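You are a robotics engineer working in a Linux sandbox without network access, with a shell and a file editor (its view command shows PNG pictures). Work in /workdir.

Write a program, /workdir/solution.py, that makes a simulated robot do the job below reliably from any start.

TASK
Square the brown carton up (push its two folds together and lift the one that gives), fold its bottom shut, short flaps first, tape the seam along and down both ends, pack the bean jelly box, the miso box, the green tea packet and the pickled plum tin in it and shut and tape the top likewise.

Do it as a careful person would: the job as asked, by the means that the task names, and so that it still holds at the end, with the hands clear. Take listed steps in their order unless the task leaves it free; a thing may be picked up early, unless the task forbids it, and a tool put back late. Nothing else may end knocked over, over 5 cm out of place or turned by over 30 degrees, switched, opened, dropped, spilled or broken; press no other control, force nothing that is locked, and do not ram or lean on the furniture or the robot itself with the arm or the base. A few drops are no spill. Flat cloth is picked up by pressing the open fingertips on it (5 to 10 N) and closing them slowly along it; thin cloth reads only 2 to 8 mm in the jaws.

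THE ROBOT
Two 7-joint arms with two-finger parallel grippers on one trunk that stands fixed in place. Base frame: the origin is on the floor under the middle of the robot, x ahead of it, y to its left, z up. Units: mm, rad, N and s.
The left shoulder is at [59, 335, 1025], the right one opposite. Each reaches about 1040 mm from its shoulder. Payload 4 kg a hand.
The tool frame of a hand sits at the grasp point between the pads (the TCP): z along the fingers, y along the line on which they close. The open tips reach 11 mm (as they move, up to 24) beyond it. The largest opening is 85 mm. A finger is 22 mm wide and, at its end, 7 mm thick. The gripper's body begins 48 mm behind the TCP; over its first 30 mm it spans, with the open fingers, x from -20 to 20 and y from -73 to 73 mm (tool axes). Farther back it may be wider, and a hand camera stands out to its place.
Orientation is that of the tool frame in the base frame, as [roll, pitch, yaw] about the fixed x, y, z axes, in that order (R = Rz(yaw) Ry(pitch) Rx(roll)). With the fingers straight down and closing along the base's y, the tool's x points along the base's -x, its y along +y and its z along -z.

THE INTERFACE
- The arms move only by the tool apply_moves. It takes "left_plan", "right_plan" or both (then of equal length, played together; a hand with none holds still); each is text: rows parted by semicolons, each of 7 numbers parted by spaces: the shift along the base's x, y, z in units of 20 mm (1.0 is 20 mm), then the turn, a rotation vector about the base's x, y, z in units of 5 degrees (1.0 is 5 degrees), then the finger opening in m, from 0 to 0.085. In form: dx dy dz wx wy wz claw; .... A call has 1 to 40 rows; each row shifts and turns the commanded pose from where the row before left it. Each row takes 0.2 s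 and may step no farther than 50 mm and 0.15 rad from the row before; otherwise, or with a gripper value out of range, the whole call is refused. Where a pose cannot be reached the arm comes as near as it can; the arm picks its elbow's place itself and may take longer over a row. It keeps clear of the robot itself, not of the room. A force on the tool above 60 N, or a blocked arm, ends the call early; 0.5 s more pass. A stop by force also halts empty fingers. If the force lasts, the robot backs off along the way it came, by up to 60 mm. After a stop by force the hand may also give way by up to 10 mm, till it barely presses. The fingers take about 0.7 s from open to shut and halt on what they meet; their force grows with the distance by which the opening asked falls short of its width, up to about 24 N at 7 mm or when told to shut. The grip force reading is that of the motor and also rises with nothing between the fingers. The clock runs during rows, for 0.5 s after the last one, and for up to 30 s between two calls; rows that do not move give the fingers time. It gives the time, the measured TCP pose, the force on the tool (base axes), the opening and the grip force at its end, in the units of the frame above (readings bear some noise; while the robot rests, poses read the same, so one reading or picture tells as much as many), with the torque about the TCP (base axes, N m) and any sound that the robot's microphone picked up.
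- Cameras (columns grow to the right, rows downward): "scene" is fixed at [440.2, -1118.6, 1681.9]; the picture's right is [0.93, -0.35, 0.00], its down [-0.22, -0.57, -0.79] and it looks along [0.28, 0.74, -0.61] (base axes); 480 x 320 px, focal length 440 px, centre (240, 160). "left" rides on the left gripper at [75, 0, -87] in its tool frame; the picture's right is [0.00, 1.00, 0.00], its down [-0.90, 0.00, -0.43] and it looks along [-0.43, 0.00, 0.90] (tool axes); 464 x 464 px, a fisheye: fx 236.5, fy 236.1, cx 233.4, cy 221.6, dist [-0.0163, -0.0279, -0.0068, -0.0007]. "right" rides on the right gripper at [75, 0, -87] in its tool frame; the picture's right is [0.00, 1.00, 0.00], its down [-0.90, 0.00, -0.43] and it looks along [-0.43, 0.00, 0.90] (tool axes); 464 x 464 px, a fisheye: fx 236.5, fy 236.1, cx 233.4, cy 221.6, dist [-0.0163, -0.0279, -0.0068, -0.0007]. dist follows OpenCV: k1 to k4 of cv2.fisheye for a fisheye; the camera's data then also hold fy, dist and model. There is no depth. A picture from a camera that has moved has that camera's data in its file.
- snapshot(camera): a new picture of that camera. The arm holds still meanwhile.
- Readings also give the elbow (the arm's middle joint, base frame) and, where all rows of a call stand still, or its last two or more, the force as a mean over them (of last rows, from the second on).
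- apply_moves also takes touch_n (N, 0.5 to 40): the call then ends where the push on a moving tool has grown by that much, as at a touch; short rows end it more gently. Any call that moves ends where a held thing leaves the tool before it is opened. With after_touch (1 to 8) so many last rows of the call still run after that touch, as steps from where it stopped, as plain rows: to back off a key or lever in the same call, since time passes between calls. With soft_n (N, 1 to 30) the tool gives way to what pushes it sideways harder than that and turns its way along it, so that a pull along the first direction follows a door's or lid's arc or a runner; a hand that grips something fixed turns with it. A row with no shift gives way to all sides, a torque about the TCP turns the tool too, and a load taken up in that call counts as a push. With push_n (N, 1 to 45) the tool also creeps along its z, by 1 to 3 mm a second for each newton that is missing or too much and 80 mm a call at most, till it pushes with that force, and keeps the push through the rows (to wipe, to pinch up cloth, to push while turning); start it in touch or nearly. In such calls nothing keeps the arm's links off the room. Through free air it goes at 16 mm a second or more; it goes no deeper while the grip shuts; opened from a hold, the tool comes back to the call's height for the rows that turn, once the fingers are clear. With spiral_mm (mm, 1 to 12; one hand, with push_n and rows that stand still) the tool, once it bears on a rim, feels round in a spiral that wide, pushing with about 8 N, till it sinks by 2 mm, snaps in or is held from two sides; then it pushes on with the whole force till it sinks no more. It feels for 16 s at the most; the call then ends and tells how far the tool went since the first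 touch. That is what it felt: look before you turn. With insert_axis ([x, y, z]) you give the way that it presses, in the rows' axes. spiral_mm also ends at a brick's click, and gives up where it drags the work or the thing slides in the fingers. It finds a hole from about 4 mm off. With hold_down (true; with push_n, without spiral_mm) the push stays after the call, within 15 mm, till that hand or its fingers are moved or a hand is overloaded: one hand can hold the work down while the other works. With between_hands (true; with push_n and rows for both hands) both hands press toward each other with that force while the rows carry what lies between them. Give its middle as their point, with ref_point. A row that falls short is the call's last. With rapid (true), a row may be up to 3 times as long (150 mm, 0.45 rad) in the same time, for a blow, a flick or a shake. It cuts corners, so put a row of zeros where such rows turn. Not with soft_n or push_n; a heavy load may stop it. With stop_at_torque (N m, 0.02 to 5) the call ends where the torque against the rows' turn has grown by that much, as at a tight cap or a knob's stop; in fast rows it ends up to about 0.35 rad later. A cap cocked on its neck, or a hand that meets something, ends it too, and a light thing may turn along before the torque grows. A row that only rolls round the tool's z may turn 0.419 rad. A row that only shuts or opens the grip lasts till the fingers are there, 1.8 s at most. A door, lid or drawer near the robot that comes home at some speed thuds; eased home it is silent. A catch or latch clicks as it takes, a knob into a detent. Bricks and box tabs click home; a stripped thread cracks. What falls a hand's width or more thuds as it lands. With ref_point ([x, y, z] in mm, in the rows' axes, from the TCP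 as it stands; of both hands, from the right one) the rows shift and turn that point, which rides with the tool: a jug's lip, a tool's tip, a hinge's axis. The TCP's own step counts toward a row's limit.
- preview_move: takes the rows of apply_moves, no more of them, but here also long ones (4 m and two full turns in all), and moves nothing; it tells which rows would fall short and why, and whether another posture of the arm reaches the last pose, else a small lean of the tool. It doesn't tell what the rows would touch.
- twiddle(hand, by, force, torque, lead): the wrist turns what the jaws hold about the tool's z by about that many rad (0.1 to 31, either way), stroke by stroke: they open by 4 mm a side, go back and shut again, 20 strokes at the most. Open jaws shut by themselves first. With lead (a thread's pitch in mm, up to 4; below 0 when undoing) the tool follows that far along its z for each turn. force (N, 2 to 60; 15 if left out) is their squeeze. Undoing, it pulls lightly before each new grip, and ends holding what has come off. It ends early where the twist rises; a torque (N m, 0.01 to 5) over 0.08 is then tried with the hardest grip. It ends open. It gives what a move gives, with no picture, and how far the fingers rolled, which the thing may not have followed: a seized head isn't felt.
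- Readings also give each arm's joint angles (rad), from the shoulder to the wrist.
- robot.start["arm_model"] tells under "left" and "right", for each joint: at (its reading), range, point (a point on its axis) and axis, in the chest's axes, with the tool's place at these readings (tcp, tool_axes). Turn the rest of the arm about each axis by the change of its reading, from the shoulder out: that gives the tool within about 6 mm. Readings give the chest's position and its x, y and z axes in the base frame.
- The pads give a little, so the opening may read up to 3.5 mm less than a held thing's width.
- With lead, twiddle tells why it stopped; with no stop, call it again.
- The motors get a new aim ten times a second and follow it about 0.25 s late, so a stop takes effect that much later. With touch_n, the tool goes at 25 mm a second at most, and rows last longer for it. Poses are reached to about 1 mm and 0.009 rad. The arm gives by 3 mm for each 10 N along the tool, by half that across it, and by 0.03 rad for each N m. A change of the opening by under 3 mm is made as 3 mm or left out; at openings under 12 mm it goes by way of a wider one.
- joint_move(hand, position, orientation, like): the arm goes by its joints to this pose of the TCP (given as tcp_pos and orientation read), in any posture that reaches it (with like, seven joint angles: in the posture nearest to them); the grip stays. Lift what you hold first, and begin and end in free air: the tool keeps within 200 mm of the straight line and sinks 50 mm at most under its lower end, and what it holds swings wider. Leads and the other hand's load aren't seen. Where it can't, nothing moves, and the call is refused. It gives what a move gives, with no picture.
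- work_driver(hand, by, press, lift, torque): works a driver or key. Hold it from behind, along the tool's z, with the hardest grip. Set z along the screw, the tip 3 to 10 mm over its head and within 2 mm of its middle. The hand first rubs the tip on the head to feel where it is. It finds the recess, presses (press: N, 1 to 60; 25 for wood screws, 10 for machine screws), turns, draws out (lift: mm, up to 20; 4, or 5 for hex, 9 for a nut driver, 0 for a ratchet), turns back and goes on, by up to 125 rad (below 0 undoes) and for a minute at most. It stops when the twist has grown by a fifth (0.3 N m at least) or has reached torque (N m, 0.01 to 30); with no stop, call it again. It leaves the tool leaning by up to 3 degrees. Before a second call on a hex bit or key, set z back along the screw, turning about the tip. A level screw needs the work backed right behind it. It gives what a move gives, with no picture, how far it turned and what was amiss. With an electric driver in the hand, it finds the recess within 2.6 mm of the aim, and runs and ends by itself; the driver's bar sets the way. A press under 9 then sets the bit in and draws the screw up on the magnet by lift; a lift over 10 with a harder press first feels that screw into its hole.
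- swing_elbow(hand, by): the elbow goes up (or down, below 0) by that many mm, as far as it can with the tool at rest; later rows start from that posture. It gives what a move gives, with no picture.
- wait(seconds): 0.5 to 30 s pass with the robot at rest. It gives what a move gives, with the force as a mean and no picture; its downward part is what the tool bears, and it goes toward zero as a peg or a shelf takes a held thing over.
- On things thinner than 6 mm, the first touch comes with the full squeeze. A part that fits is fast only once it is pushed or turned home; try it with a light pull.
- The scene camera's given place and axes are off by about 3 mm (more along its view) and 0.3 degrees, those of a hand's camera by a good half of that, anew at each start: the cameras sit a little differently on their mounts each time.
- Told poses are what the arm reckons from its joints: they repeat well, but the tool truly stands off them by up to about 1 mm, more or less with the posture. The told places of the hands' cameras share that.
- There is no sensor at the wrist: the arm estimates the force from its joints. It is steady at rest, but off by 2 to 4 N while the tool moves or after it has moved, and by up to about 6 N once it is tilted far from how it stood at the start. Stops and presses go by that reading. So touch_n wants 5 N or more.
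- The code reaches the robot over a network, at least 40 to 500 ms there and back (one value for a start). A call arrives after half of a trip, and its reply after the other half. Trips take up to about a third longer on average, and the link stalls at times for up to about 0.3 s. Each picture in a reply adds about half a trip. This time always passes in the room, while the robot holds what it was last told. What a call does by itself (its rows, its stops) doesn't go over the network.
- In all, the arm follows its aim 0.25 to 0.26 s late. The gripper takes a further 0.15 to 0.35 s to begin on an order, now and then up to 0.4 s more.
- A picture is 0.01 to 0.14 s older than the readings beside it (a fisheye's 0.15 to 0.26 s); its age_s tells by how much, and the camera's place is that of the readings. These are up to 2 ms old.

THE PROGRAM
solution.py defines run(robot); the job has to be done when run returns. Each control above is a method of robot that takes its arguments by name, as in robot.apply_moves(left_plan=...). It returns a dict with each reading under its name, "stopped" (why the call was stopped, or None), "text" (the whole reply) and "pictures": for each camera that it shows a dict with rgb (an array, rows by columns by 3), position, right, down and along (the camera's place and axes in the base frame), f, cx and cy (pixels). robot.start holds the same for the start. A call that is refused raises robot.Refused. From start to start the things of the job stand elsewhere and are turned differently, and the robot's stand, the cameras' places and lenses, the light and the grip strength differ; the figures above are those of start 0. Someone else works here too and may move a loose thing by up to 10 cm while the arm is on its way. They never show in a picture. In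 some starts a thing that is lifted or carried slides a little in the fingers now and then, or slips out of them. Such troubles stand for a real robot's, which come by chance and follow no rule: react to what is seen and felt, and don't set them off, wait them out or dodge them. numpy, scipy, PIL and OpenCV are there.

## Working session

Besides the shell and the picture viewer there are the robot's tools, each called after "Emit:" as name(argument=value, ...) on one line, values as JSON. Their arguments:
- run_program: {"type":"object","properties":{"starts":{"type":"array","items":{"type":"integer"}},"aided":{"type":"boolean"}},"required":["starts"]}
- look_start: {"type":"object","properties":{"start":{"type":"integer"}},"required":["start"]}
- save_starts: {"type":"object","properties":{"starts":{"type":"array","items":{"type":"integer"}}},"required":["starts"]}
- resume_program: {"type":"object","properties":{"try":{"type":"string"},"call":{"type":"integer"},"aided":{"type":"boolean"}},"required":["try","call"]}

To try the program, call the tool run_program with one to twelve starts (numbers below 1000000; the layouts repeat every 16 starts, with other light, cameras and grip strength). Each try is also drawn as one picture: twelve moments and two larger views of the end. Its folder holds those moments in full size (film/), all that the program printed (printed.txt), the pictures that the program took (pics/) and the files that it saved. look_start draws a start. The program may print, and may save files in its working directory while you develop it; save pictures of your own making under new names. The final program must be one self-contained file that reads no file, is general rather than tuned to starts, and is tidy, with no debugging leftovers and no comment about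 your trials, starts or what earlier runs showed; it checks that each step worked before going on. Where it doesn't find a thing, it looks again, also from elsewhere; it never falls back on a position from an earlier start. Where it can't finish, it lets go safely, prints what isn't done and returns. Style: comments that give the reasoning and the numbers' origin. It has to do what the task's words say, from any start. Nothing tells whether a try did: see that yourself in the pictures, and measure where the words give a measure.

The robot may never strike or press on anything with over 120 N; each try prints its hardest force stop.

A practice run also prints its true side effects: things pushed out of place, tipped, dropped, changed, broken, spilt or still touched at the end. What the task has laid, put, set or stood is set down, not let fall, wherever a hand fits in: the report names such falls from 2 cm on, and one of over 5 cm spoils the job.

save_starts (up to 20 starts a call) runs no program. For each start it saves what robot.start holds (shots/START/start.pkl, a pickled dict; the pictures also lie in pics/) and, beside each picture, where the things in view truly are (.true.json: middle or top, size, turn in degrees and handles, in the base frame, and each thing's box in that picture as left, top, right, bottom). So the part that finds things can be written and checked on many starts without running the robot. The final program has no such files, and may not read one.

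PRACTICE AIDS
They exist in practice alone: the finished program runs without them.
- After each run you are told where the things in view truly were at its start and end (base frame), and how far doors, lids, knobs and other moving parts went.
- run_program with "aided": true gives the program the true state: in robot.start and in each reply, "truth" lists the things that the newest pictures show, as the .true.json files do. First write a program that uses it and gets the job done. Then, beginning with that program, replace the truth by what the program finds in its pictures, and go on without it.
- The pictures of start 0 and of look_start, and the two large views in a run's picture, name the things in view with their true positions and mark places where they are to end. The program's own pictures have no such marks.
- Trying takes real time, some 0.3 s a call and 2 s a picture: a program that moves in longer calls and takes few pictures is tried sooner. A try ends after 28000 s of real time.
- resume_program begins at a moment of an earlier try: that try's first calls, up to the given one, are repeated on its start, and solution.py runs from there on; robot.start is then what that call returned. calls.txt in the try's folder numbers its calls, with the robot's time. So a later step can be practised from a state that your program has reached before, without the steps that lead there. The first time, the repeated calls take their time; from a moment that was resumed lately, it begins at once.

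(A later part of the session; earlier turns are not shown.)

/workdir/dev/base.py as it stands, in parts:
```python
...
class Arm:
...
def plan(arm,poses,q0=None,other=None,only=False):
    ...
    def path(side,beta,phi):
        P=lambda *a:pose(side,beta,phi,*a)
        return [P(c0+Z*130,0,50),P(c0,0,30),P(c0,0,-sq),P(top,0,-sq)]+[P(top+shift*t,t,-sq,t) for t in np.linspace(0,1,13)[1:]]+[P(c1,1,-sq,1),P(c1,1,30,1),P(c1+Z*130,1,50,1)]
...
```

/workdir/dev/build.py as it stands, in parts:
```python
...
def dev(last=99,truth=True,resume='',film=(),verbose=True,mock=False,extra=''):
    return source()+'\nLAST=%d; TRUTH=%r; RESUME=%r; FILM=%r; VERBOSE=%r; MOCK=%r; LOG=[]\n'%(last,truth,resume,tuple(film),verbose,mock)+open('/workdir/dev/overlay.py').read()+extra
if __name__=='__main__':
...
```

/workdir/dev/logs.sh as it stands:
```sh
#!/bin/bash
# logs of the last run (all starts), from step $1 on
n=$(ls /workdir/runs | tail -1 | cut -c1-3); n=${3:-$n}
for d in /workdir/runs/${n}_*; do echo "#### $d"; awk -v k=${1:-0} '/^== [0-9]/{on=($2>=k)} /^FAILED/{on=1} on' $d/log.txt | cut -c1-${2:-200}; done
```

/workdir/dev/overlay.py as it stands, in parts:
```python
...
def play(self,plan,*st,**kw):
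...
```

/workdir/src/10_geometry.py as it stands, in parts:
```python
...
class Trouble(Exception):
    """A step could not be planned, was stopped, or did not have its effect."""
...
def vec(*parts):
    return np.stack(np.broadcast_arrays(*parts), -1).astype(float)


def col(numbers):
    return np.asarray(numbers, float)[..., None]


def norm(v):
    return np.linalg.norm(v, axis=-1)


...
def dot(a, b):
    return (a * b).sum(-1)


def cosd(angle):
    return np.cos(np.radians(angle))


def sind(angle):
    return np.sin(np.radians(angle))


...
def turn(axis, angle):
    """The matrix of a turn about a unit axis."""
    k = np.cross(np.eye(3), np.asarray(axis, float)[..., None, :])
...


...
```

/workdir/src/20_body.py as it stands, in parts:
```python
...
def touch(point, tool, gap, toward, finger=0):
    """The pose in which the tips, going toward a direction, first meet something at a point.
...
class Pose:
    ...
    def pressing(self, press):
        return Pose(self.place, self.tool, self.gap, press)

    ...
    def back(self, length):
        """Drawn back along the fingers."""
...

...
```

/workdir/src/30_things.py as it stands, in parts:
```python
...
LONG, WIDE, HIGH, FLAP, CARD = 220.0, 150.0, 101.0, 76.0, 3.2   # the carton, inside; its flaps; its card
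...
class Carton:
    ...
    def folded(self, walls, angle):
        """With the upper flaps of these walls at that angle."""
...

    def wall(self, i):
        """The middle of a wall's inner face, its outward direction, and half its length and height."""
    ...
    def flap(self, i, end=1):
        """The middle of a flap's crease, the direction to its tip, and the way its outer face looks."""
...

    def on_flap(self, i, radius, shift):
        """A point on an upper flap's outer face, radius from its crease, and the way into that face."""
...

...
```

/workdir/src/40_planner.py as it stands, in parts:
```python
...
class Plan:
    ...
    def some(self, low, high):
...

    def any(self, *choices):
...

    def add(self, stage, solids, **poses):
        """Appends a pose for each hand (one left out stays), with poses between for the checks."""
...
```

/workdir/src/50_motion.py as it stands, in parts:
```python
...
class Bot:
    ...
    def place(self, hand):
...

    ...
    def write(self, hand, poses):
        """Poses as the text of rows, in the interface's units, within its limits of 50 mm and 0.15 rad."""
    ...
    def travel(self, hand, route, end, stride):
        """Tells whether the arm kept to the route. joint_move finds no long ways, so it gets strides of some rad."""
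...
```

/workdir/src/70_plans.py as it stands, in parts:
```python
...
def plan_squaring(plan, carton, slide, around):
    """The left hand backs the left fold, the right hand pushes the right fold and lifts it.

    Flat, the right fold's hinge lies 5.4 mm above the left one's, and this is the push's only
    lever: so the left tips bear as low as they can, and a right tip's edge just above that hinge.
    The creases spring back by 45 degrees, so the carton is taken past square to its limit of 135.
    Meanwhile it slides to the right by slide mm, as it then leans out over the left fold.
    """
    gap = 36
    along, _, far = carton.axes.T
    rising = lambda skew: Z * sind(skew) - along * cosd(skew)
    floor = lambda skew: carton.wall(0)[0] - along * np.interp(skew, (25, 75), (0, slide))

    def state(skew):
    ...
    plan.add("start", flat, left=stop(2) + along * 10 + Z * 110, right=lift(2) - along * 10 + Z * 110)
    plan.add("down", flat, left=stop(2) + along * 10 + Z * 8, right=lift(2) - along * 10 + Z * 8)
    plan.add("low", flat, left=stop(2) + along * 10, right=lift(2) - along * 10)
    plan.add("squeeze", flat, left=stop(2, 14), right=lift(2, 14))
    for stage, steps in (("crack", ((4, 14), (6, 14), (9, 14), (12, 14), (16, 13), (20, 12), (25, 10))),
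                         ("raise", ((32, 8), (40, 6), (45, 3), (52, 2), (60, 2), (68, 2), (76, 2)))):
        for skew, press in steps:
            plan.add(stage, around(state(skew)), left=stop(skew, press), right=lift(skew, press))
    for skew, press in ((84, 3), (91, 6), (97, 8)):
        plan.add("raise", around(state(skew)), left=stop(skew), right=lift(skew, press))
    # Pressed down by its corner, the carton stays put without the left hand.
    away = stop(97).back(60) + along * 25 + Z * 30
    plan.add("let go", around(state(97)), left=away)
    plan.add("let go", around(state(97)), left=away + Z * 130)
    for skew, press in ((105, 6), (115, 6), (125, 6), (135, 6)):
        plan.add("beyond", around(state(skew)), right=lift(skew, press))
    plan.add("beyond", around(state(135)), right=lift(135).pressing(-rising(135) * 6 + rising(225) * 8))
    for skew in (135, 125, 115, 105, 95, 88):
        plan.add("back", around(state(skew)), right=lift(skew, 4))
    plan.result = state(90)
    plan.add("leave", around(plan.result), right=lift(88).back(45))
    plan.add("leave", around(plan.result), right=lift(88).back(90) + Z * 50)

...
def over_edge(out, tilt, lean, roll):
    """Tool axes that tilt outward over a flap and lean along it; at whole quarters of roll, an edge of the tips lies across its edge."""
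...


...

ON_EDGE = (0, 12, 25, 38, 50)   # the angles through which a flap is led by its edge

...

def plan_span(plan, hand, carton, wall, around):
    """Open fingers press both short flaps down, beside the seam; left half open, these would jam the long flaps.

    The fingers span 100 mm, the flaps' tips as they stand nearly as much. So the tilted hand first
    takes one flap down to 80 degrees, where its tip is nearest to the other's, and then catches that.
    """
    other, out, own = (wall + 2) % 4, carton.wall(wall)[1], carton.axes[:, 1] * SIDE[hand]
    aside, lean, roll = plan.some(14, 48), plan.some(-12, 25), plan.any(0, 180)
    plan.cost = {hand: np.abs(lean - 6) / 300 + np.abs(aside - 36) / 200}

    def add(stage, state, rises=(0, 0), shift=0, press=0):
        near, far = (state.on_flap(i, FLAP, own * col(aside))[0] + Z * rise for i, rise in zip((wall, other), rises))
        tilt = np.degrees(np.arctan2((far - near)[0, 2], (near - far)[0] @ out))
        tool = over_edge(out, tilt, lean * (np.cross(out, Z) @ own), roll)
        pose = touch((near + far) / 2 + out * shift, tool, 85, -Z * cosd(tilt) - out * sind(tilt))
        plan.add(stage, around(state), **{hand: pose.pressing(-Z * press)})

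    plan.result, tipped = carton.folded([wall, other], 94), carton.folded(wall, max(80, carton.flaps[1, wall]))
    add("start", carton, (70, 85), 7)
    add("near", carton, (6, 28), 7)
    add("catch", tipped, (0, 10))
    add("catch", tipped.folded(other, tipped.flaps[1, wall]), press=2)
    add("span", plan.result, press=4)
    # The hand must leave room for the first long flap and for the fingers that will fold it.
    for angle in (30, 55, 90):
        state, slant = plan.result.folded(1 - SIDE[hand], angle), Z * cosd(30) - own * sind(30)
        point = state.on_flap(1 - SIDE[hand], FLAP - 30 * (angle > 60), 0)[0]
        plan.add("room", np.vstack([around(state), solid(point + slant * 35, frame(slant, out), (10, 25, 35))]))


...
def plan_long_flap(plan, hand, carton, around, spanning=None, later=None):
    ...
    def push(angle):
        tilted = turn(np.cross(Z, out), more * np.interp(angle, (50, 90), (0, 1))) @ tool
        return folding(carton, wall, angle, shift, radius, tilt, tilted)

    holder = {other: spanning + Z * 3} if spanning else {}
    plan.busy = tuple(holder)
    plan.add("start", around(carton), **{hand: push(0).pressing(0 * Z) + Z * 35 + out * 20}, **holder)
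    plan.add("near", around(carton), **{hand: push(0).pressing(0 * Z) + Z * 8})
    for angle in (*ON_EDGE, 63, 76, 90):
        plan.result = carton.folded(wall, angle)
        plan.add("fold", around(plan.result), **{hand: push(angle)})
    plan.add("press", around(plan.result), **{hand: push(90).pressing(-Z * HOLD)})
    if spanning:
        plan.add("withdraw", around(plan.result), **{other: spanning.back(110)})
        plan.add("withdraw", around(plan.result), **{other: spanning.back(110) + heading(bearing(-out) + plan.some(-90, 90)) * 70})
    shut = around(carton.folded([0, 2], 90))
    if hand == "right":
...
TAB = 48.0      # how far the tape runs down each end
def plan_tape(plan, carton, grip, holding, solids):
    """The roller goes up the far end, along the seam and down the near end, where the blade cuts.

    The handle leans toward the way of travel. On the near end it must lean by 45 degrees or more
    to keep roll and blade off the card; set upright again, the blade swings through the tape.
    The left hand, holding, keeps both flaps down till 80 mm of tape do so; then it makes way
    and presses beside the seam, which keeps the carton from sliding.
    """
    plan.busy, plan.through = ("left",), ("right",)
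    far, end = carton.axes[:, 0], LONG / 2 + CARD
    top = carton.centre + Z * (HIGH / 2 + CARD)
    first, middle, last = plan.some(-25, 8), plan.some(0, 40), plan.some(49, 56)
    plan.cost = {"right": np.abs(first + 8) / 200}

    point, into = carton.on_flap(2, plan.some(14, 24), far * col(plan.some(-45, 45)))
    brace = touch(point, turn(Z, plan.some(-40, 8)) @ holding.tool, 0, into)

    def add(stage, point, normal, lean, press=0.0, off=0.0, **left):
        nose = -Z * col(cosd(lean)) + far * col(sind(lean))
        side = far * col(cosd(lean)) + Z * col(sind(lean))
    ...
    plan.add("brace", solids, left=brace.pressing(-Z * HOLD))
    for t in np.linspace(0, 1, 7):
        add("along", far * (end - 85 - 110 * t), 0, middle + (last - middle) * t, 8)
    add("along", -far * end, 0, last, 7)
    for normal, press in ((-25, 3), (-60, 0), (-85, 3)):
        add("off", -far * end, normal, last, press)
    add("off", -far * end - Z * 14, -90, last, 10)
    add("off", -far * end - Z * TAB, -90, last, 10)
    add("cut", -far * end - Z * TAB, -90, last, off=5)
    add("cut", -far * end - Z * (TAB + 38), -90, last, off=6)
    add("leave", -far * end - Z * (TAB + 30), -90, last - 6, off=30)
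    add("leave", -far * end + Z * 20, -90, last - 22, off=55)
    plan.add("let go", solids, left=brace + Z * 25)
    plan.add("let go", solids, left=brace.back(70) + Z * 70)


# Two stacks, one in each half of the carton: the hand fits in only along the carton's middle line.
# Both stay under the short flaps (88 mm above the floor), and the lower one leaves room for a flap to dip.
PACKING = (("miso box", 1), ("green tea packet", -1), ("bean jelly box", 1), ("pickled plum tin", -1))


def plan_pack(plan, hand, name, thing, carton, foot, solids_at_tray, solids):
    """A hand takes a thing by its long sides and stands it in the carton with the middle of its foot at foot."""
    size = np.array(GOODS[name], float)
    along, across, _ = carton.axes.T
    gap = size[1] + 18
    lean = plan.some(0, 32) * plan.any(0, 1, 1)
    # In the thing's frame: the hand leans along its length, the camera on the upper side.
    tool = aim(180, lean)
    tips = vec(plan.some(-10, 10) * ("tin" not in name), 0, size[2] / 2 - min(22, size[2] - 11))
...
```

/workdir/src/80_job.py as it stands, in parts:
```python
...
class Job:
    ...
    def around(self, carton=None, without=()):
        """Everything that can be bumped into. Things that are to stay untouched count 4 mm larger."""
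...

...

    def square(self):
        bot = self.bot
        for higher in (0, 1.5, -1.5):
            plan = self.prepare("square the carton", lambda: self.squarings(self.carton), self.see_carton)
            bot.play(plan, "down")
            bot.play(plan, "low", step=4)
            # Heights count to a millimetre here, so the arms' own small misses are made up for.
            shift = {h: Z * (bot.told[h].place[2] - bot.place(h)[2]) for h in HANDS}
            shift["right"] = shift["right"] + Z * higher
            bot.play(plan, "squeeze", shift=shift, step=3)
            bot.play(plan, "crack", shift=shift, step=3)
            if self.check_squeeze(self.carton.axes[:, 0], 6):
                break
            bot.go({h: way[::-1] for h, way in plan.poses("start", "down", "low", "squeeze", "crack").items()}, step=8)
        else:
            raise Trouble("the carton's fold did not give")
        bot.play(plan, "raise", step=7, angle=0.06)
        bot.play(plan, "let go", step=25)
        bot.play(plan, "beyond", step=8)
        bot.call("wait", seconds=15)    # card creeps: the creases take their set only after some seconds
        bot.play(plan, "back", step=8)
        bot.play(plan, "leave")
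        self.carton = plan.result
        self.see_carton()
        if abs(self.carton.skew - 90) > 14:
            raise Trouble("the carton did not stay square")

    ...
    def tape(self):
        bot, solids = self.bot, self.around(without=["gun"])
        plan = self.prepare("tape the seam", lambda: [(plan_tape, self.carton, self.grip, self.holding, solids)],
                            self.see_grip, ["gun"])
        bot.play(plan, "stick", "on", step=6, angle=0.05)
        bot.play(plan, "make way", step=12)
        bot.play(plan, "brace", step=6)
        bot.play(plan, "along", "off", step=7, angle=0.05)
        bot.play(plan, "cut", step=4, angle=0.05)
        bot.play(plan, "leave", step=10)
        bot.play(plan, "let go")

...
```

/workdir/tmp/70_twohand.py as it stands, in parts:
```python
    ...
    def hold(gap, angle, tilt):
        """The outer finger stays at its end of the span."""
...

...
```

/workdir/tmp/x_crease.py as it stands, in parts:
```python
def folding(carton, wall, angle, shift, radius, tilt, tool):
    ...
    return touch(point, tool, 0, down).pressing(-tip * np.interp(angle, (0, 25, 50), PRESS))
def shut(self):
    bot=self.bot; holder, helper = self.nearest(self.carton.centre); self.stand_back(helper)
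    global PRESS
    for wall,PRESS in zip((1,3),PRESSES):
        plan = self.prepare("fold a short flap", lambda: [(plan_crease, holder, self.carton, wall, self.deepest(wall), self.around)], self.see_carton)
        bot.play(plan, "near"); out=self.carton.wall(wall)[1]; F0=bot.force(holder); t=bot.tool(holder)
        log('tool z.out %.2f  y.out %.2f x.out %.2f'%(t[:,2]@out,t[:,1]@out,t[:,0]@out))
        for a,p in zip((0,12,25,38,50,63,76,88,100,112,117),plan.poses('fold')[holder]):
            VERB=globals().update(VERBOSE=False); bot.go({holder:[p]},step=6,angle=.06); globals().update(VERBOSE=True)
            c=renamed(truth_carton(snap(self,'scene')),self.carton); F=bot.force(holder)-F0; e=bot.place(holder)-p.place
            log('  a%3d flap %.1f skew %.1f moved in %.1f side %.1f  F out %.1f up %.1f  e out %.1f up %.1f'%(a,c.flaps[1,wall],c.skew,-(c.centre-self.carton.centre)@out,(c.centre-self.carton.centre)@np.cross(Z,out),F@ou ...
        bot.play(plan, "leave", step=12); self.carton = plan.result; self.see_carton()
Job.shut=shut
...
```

```bash
cd /workdir; cat > dev/sub.py <<'E'
def sub(f,a,b,n=1):
    f=f if '/' in f else __import__('glob').glob('/workdir/src/%s*'%f)[0]
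    s=open(f).read(); assert s.count(a)>=1,(f,a[:80]); open(f,'w').write(s.replace(a,b) if n==0 else s.replace(a,b,n))
def span(f,a,z,b):
    """replace from the start of a up to (not including) z"""
    f=f if '/' in f else __import__('glob').glob('/workdir/src/%s*'%f)[0]
    s=open(f).read(); i=s.index(a); j=s.index(z,i+1) if z else len(s); open(f,'w').write(s[:i]+b+s[j:])
E
python3 - <<'E'
import sys; sys.path.insert(0,'/workdir/dev'); from sub import *
span('70','ON_EDGE = ','def plan_span','''def on_edge(carton, wall, angle, shift, tilt, tool):
    """The end of shut fingers, which tilt outward, leads an upper flap over by its edge.

    A fresh crease (0.27 N m short, 0.62 N m long) is far stiffer than the carton (1 N) is heavy,
    so a push on the flap's face would shove the carton away. Bearing down on the edge keeps
    the force steep enough for the table's friction (0.45) to hold.
    """
    carton = carton.folded(wall, angle)
    out, tip = carton.wall(wall)[1], carton.flap(wall)[1]
    point, into = carton.on_flap(wall, FLAP - 1, shift)
    pose = touch(point, tool, 0, -Z * col(cosd(tilt)) - out * col(sind(tilt)))
    # Once the flap lies flatter than the fingers' end, their outer corner bears on its face.
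    sunk = dot(pose.place - touch(point, tool, 0, into).place, into) * (angle + tilt > 90)
    return (pose - into * col(sunk)).pressing(into * min(angle / 6, 2) - tip * np.interp(angle, (25, 50, 76), (9, 4, 0)))


def plan_crease(plan, hand, carton, wall, deepest, around):
    """A hand folds a short flap into the carton and lets it go; it springs back to 0.58 of that angle.

    The fingers never leave their place on the edge: sliding, they would drag the carton along.
    """
    out, begin = carton.wall(wall)[1], max(carton.flaps[1, wall] - 4, 0)
    tilt, lean, roll = plan.some(-2, 28), plan.some(-50, 50), plan.any(0, 90, 180, 270)
    shift, later = plan.some(-45, 45), (plan.some(-30, 20), plan.some(-30, 30))
    plan.cost = {hand: np.abs(tilt - 12) / 200 + np.abs(lean) / 400 + np.abs(shift) / 300 + (roll % 180 == 0) / 10 + norm(vec(*later)) / 300}

    def push(angle):
        late = np.interp(angle, (50, 95), (0, 1))
        tool = over_edge(out, tilt + later[0] * late, lean + later[1] * late, roll)
        return on_edge(carton, wall, angle, np.cross(Z, out) * col(shift), tilt + later[0] * late, tool)

    plan.add("start", around(carton), **{hand: push(begin).pressing(0 * Z).back(15) + Z * 18})
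    plan.add("near", around(carton), **{hand: push(begin).pressing(0 * Z) + Z * 10})
    for angle in (*np.arange(begin, deepest - 3, 12.5), deepest):
        plan.add("fold", around(carton.folded(wall, angle)), **{hand: push(angle)})
    plan.result = carton.folded(wall, 0.58 * deepest)
    free = push(88).pressing(0 * Z)
    plan.add("leave", around(carton.folded(wall, 88)), **{hand: free})
    plan.add("leave", around(carton.folded(wall, 88)), **{hand: free + Z * 50})
    plan.add("leave", around(plan.result), **{hand: free.back(20) + Z * 80})


''')
sub('70','''        tilted = turn(np.cross(Z, out), more * np.interp(angle, (50, 90), (0, 1))) @ tool
        return folding(carton, wall, angle, shift, radius, tilt, tilted)
''','''        if angle <= 50:
            return on_edge(carton, wall, angle, shift, tilt, tool)
        # From here on the fingers slide down the face, away from the seam; the other hand keeps the carton in place.
        late = (angle - 50) / 40
        point, into = carton.folded(wall, angle).on_flap(wall, FLAP + (radius - FLAP) * late, shift)
        return touch(point, turn(np.cross(Z, out), more * late) @ tool, 0, into).pressing(into * 3)
''')
sub('70','for angle in (*ON_EDGE, 63, 76, 90):','for angle in (0, 12, 25, 38, 50, 63, 76, 90):')
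# squaring
sub('70','((84, 3), (91, 6), (97, 8))','((84, 3), (91, 9), (97, 15))')
sub('70','((105, 6), (115, 6), (125, 6), (135, 6))','((105, 12), (115, 8), (125, 6), (135, 6))')
sub('70','spring back by 45 degrees','spring back by 49 degrees')
# tape
span('70','    add("cut", -far','    plan.add("let go", solids, left=brace + Z * 25)','''    add("cut", -far * end - Z * TAB, -90, 40, 10)
    add("cut again", -far * end - Z * TAB, -90, 33, 12)
    add("leave", -far * end - Z * TAB, -90, 40, off=12)
    add("leave", -far * end + Z * 20, -90, 32, off=55)
''')
sub('70','plan.some(0, 40), plan.some(49, 56)','plan.some(0, 40), plan.some(54, 59)')
span('70','    The handle leans toward the way of travel. On','    The left hand, holding,','''    The handle leans toward the way of travel. On the near end the blade meets the card when that
    lean is 42 degrees: so the gun comes down at well over that, and is then tipped to cut.
''')
sub('80','''        bot.play(plan, "cut", step=4, angle=0.05)
''','''        if not any(self.check_heard("snap", plan, stage, step=4, angle=0.03) for stage in ("cut", "cut again")):
            raise Trouble("the blade did not cut the tape")
''')
sub('80','''    def square(self):''','''    def check_heard(self, sound, plan, *stages, **options):
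        """Whether playing these stages makes a sound."""
        before = self.bot.heard.count(sound)
        self.bot.play(plan, *stages, **options)
        return self.bot.heard.count(sound) > before

    def square(self):''')
span('70','# Two stacks, one in','def plan_pack','''# Two stacks, one in each half of the carton: the hand fits in only along the carton's middle line.
# At 71 and 76 mm they let the short flaps (93 mm above the floor) dip far enough to take a crease.
PACKING = (("bean jelly box", 1), ("miso box", -1), ("green tea packet", -1), ("pickled plum tin", 1))


''')
E
python3 - <<'E'
s=open('/workdir/tmp/x_crease.py').read(); i=s.index('def shut'); s='\n'+s[i:]
s=s.replace('(0,12,25,38,50,63,76,88,100,112,117)','(*np.arange(0,114,12.5),117)'); open('/workdir/tmp/x_crease.py','w').write(s)
E
sed -i 's/^        bot.play(plan, "leave", step=12); self.carton/        bot.call("wait",seconds=8); bot.play(plan, "leave", step=12); self.carton/' tmp/x_crease.py; python3 dev/build.py --resume 48_4 6 --last 6 --extra tmp/x_crease.py
```

```text
048_start4 call 70
```

Emit:
resume_program(try="048_start4", call=70, aided=true)

```text
start 4: the program ran to its end; ended at 169 s after 1 calls; force stops 0; side effects: none; picture: runs/051_start4/film.png
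truly, at the start (base frame, mm): brown carton middle [657.0, -30.0, 742.0], turned -94.0 degrees; bean jelly box middle [741.0, 259.0, 758.0], turned -91.0 degrees; brown carton inside top [613.0, -27.0, 818.0], turned -94.0 degrees; miso box middle [664.0, 301.0, 764.0], turned -91.0 degrees; green tea packet middle [582.0, 302.0, 762.0], turned -91.0 degrees; pickled plum tin middle [618.0, 205.0, 765.0], turned -91.0 degrees; brown carton back bottom flap middle [558.0, -173.0, 751.0], turned to 0.0 degrees (shut 90.0, open 0.0); brown carton front bottom flap middle [569.0, -24.0, 742.0], turned to 0.0 degrees (shut 90.0, open 0.0); brown carton back wall middle [647.0, -180.0, 751.0], turned to 178.0 degrees (shut 90.0, open 0.0); green tray middle [659.0, 261.0, 747.0], turned -91.0 degrees; brown carton left bottom flap middle [575.0, 11.0, 748.0], turned to 0.0 degrees (shut 90.0, open 0.0); brown carton left wall middle [660.0, 5.0, 748.0], turned to 2.0 degrees (shut 90.0, open 0.0); brown carton back top flap middle [735.0, -186.0, 751.0], turned to 0.0 degrees (shut 90.0, open 0.0); brown carton front top flap middle [746.0, -36.0, 742.0], turned to 0.0 degrees (shut 90.0, open 0.0); brown carton left top flap middle [745.0, -1.0, 748.0], turned to 0.0 degrees (shut 90.0, open 0.0); red tape gun middle [705.0, -434.0, 769.0], turned -8.0 degrees
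truly, at the end (base frame, mm): brown carton middle [571.0, -82.0, 866.0], turned -30.0 degrees; bean jelly box middle [741.0, 259.0, 758.0], turned -91.0 degrees; brown carton inside top [609.0, -16.0, 911.0], turned -30.0 degrees; miso box middle [664.0, 301.0, 764.0], turned -91.0 degrees; green tea packet middle [582.0, 302.0, 762.0], turned -91.0 degrees; pickled plum tin middle [618.0, 205.0, 765.0], turned -91.0 degrees; brown carton right bottom flap middle [707.0, -71.0, 951.0], turned to 0.2 degrees (shut 90.0, open 0.0); brown carton front bottom flap middle [571.0, -82.0, 955.0], turned to -0.1 degrees (shut 90.0, open 0.0); brown carton back bottom flap middle [648.0, 51.0, 955.0], turned to 0.0 degrees (shut 90.0, open 0.0); brown carton right wall middle [707.0, -71.0, 866.0], turned to 89.6 degrees (shut 90.0, open 0.0); brown carton back wall middle [648.0, 51.0, 866.0], turned to 90.4 degrees (shut 90.0, open 0.0); brown carton left bottom flap middle [513.0, 40.0, 951.0], turned to -0.0 degrees (shut 90.0, open 0.0); brown carton right top flap middle [707.0, -71.0, 782.0], turned to 0.0 degrees (shut 90.0, open 0.0); brown carton left wall middle [513.0, 40.0, 866.0], turned to 89.6 degrees (shut 90.0, open 0.0); brown carton front top flap middle [571.0, -82.0, 778.0], turned to 0.6 degrees (shut 90.0, open 0.0); brown carton back top flap middle [648.0, 51.0, 778.0], turned to 0.1 degrees (shut 90.0, open 0.0)
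truly, parts that move: brown carton back bottom flap turns from 90 (shut) to 0 (open) degrees: 0 at the start, 0 to 0 on the way, 0 at the end; brown carton front bottom flap turns from 90 (shut) to 0 (open) degrees: 0 at the start, -0.1 to 0 on the way, -0.1 at the end; brown carton back wall turns from 90 (shut) to 0 (open) degrees: 178 at the start, 90.4 to 178 on the way, 90.4 at the end; brown carton left bottom flap turns from 90 (shut) to 0 (open) degrees: 0 at the start, 0 to 0 on the way, -0 at the end; brown carton left wall turns from 90 (shut) to 0 (open) degrees: 2 at the start, 2 to 89.6 on the way, 89.6 at the end; brown carton back top flap turns from 90 (shut) to 0 (open) degrees: 0 at the start, 0 to 0.1 on the way, 0.1 at the end; brown carton front top flap turns from 90 (shut) to 0 (open) degrees: 0 at the start, 0 to 0.6 on the way, 0.6 at the end; brown carton left top flap turns from 90 (shut) to 0 (open) degrees: 0 at the start, 0 to 0 on the way, -0 at the end
```

```bash
cd /workdir; dev/logs.sh 0 220
```

```text
#### /workdir/runs/051_start4
== 6 shut the bottom  call 70  t=166
 PLAN FAIL fold a short flap ['-0.68>-0.64>-0.64>-0.63']
      why: -0.64 r leave13 [7 3 8] s15
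FAILED 6 shut the bottom Trouble('no way to fold a short flap') 
```

```bash
cd /workdir; ls; wc -l src/*.py dev/*.py
```

```text
__pycache__
dev
pics
runs
shots
solution.py
src
start0
tmp
   133 src/10_geometry.py
   178 src/20_body.py
   151 src/30_things.py
   203 src/40_planner.py
   131 src/50_motion.py
    65 src/60_vision.py
   449 src/70_plans.py
   353 src/80_job.py
   285 dev/base.py
    28 dev/base0.py
    11 dev/build.py
    42 dev/geo.py
    25 dev/kin.py
     9 dev/lay.py
    13 dev/load.py
    52 dev/mock.py
    19 dev/mont.py
   216 dev/overlay.py
    16 dev/plan_view.py
    26 dev/room.py
    12 dev/shots.py
     7 dev/sub.py
    14 dev/tips.py
  2438 total
```

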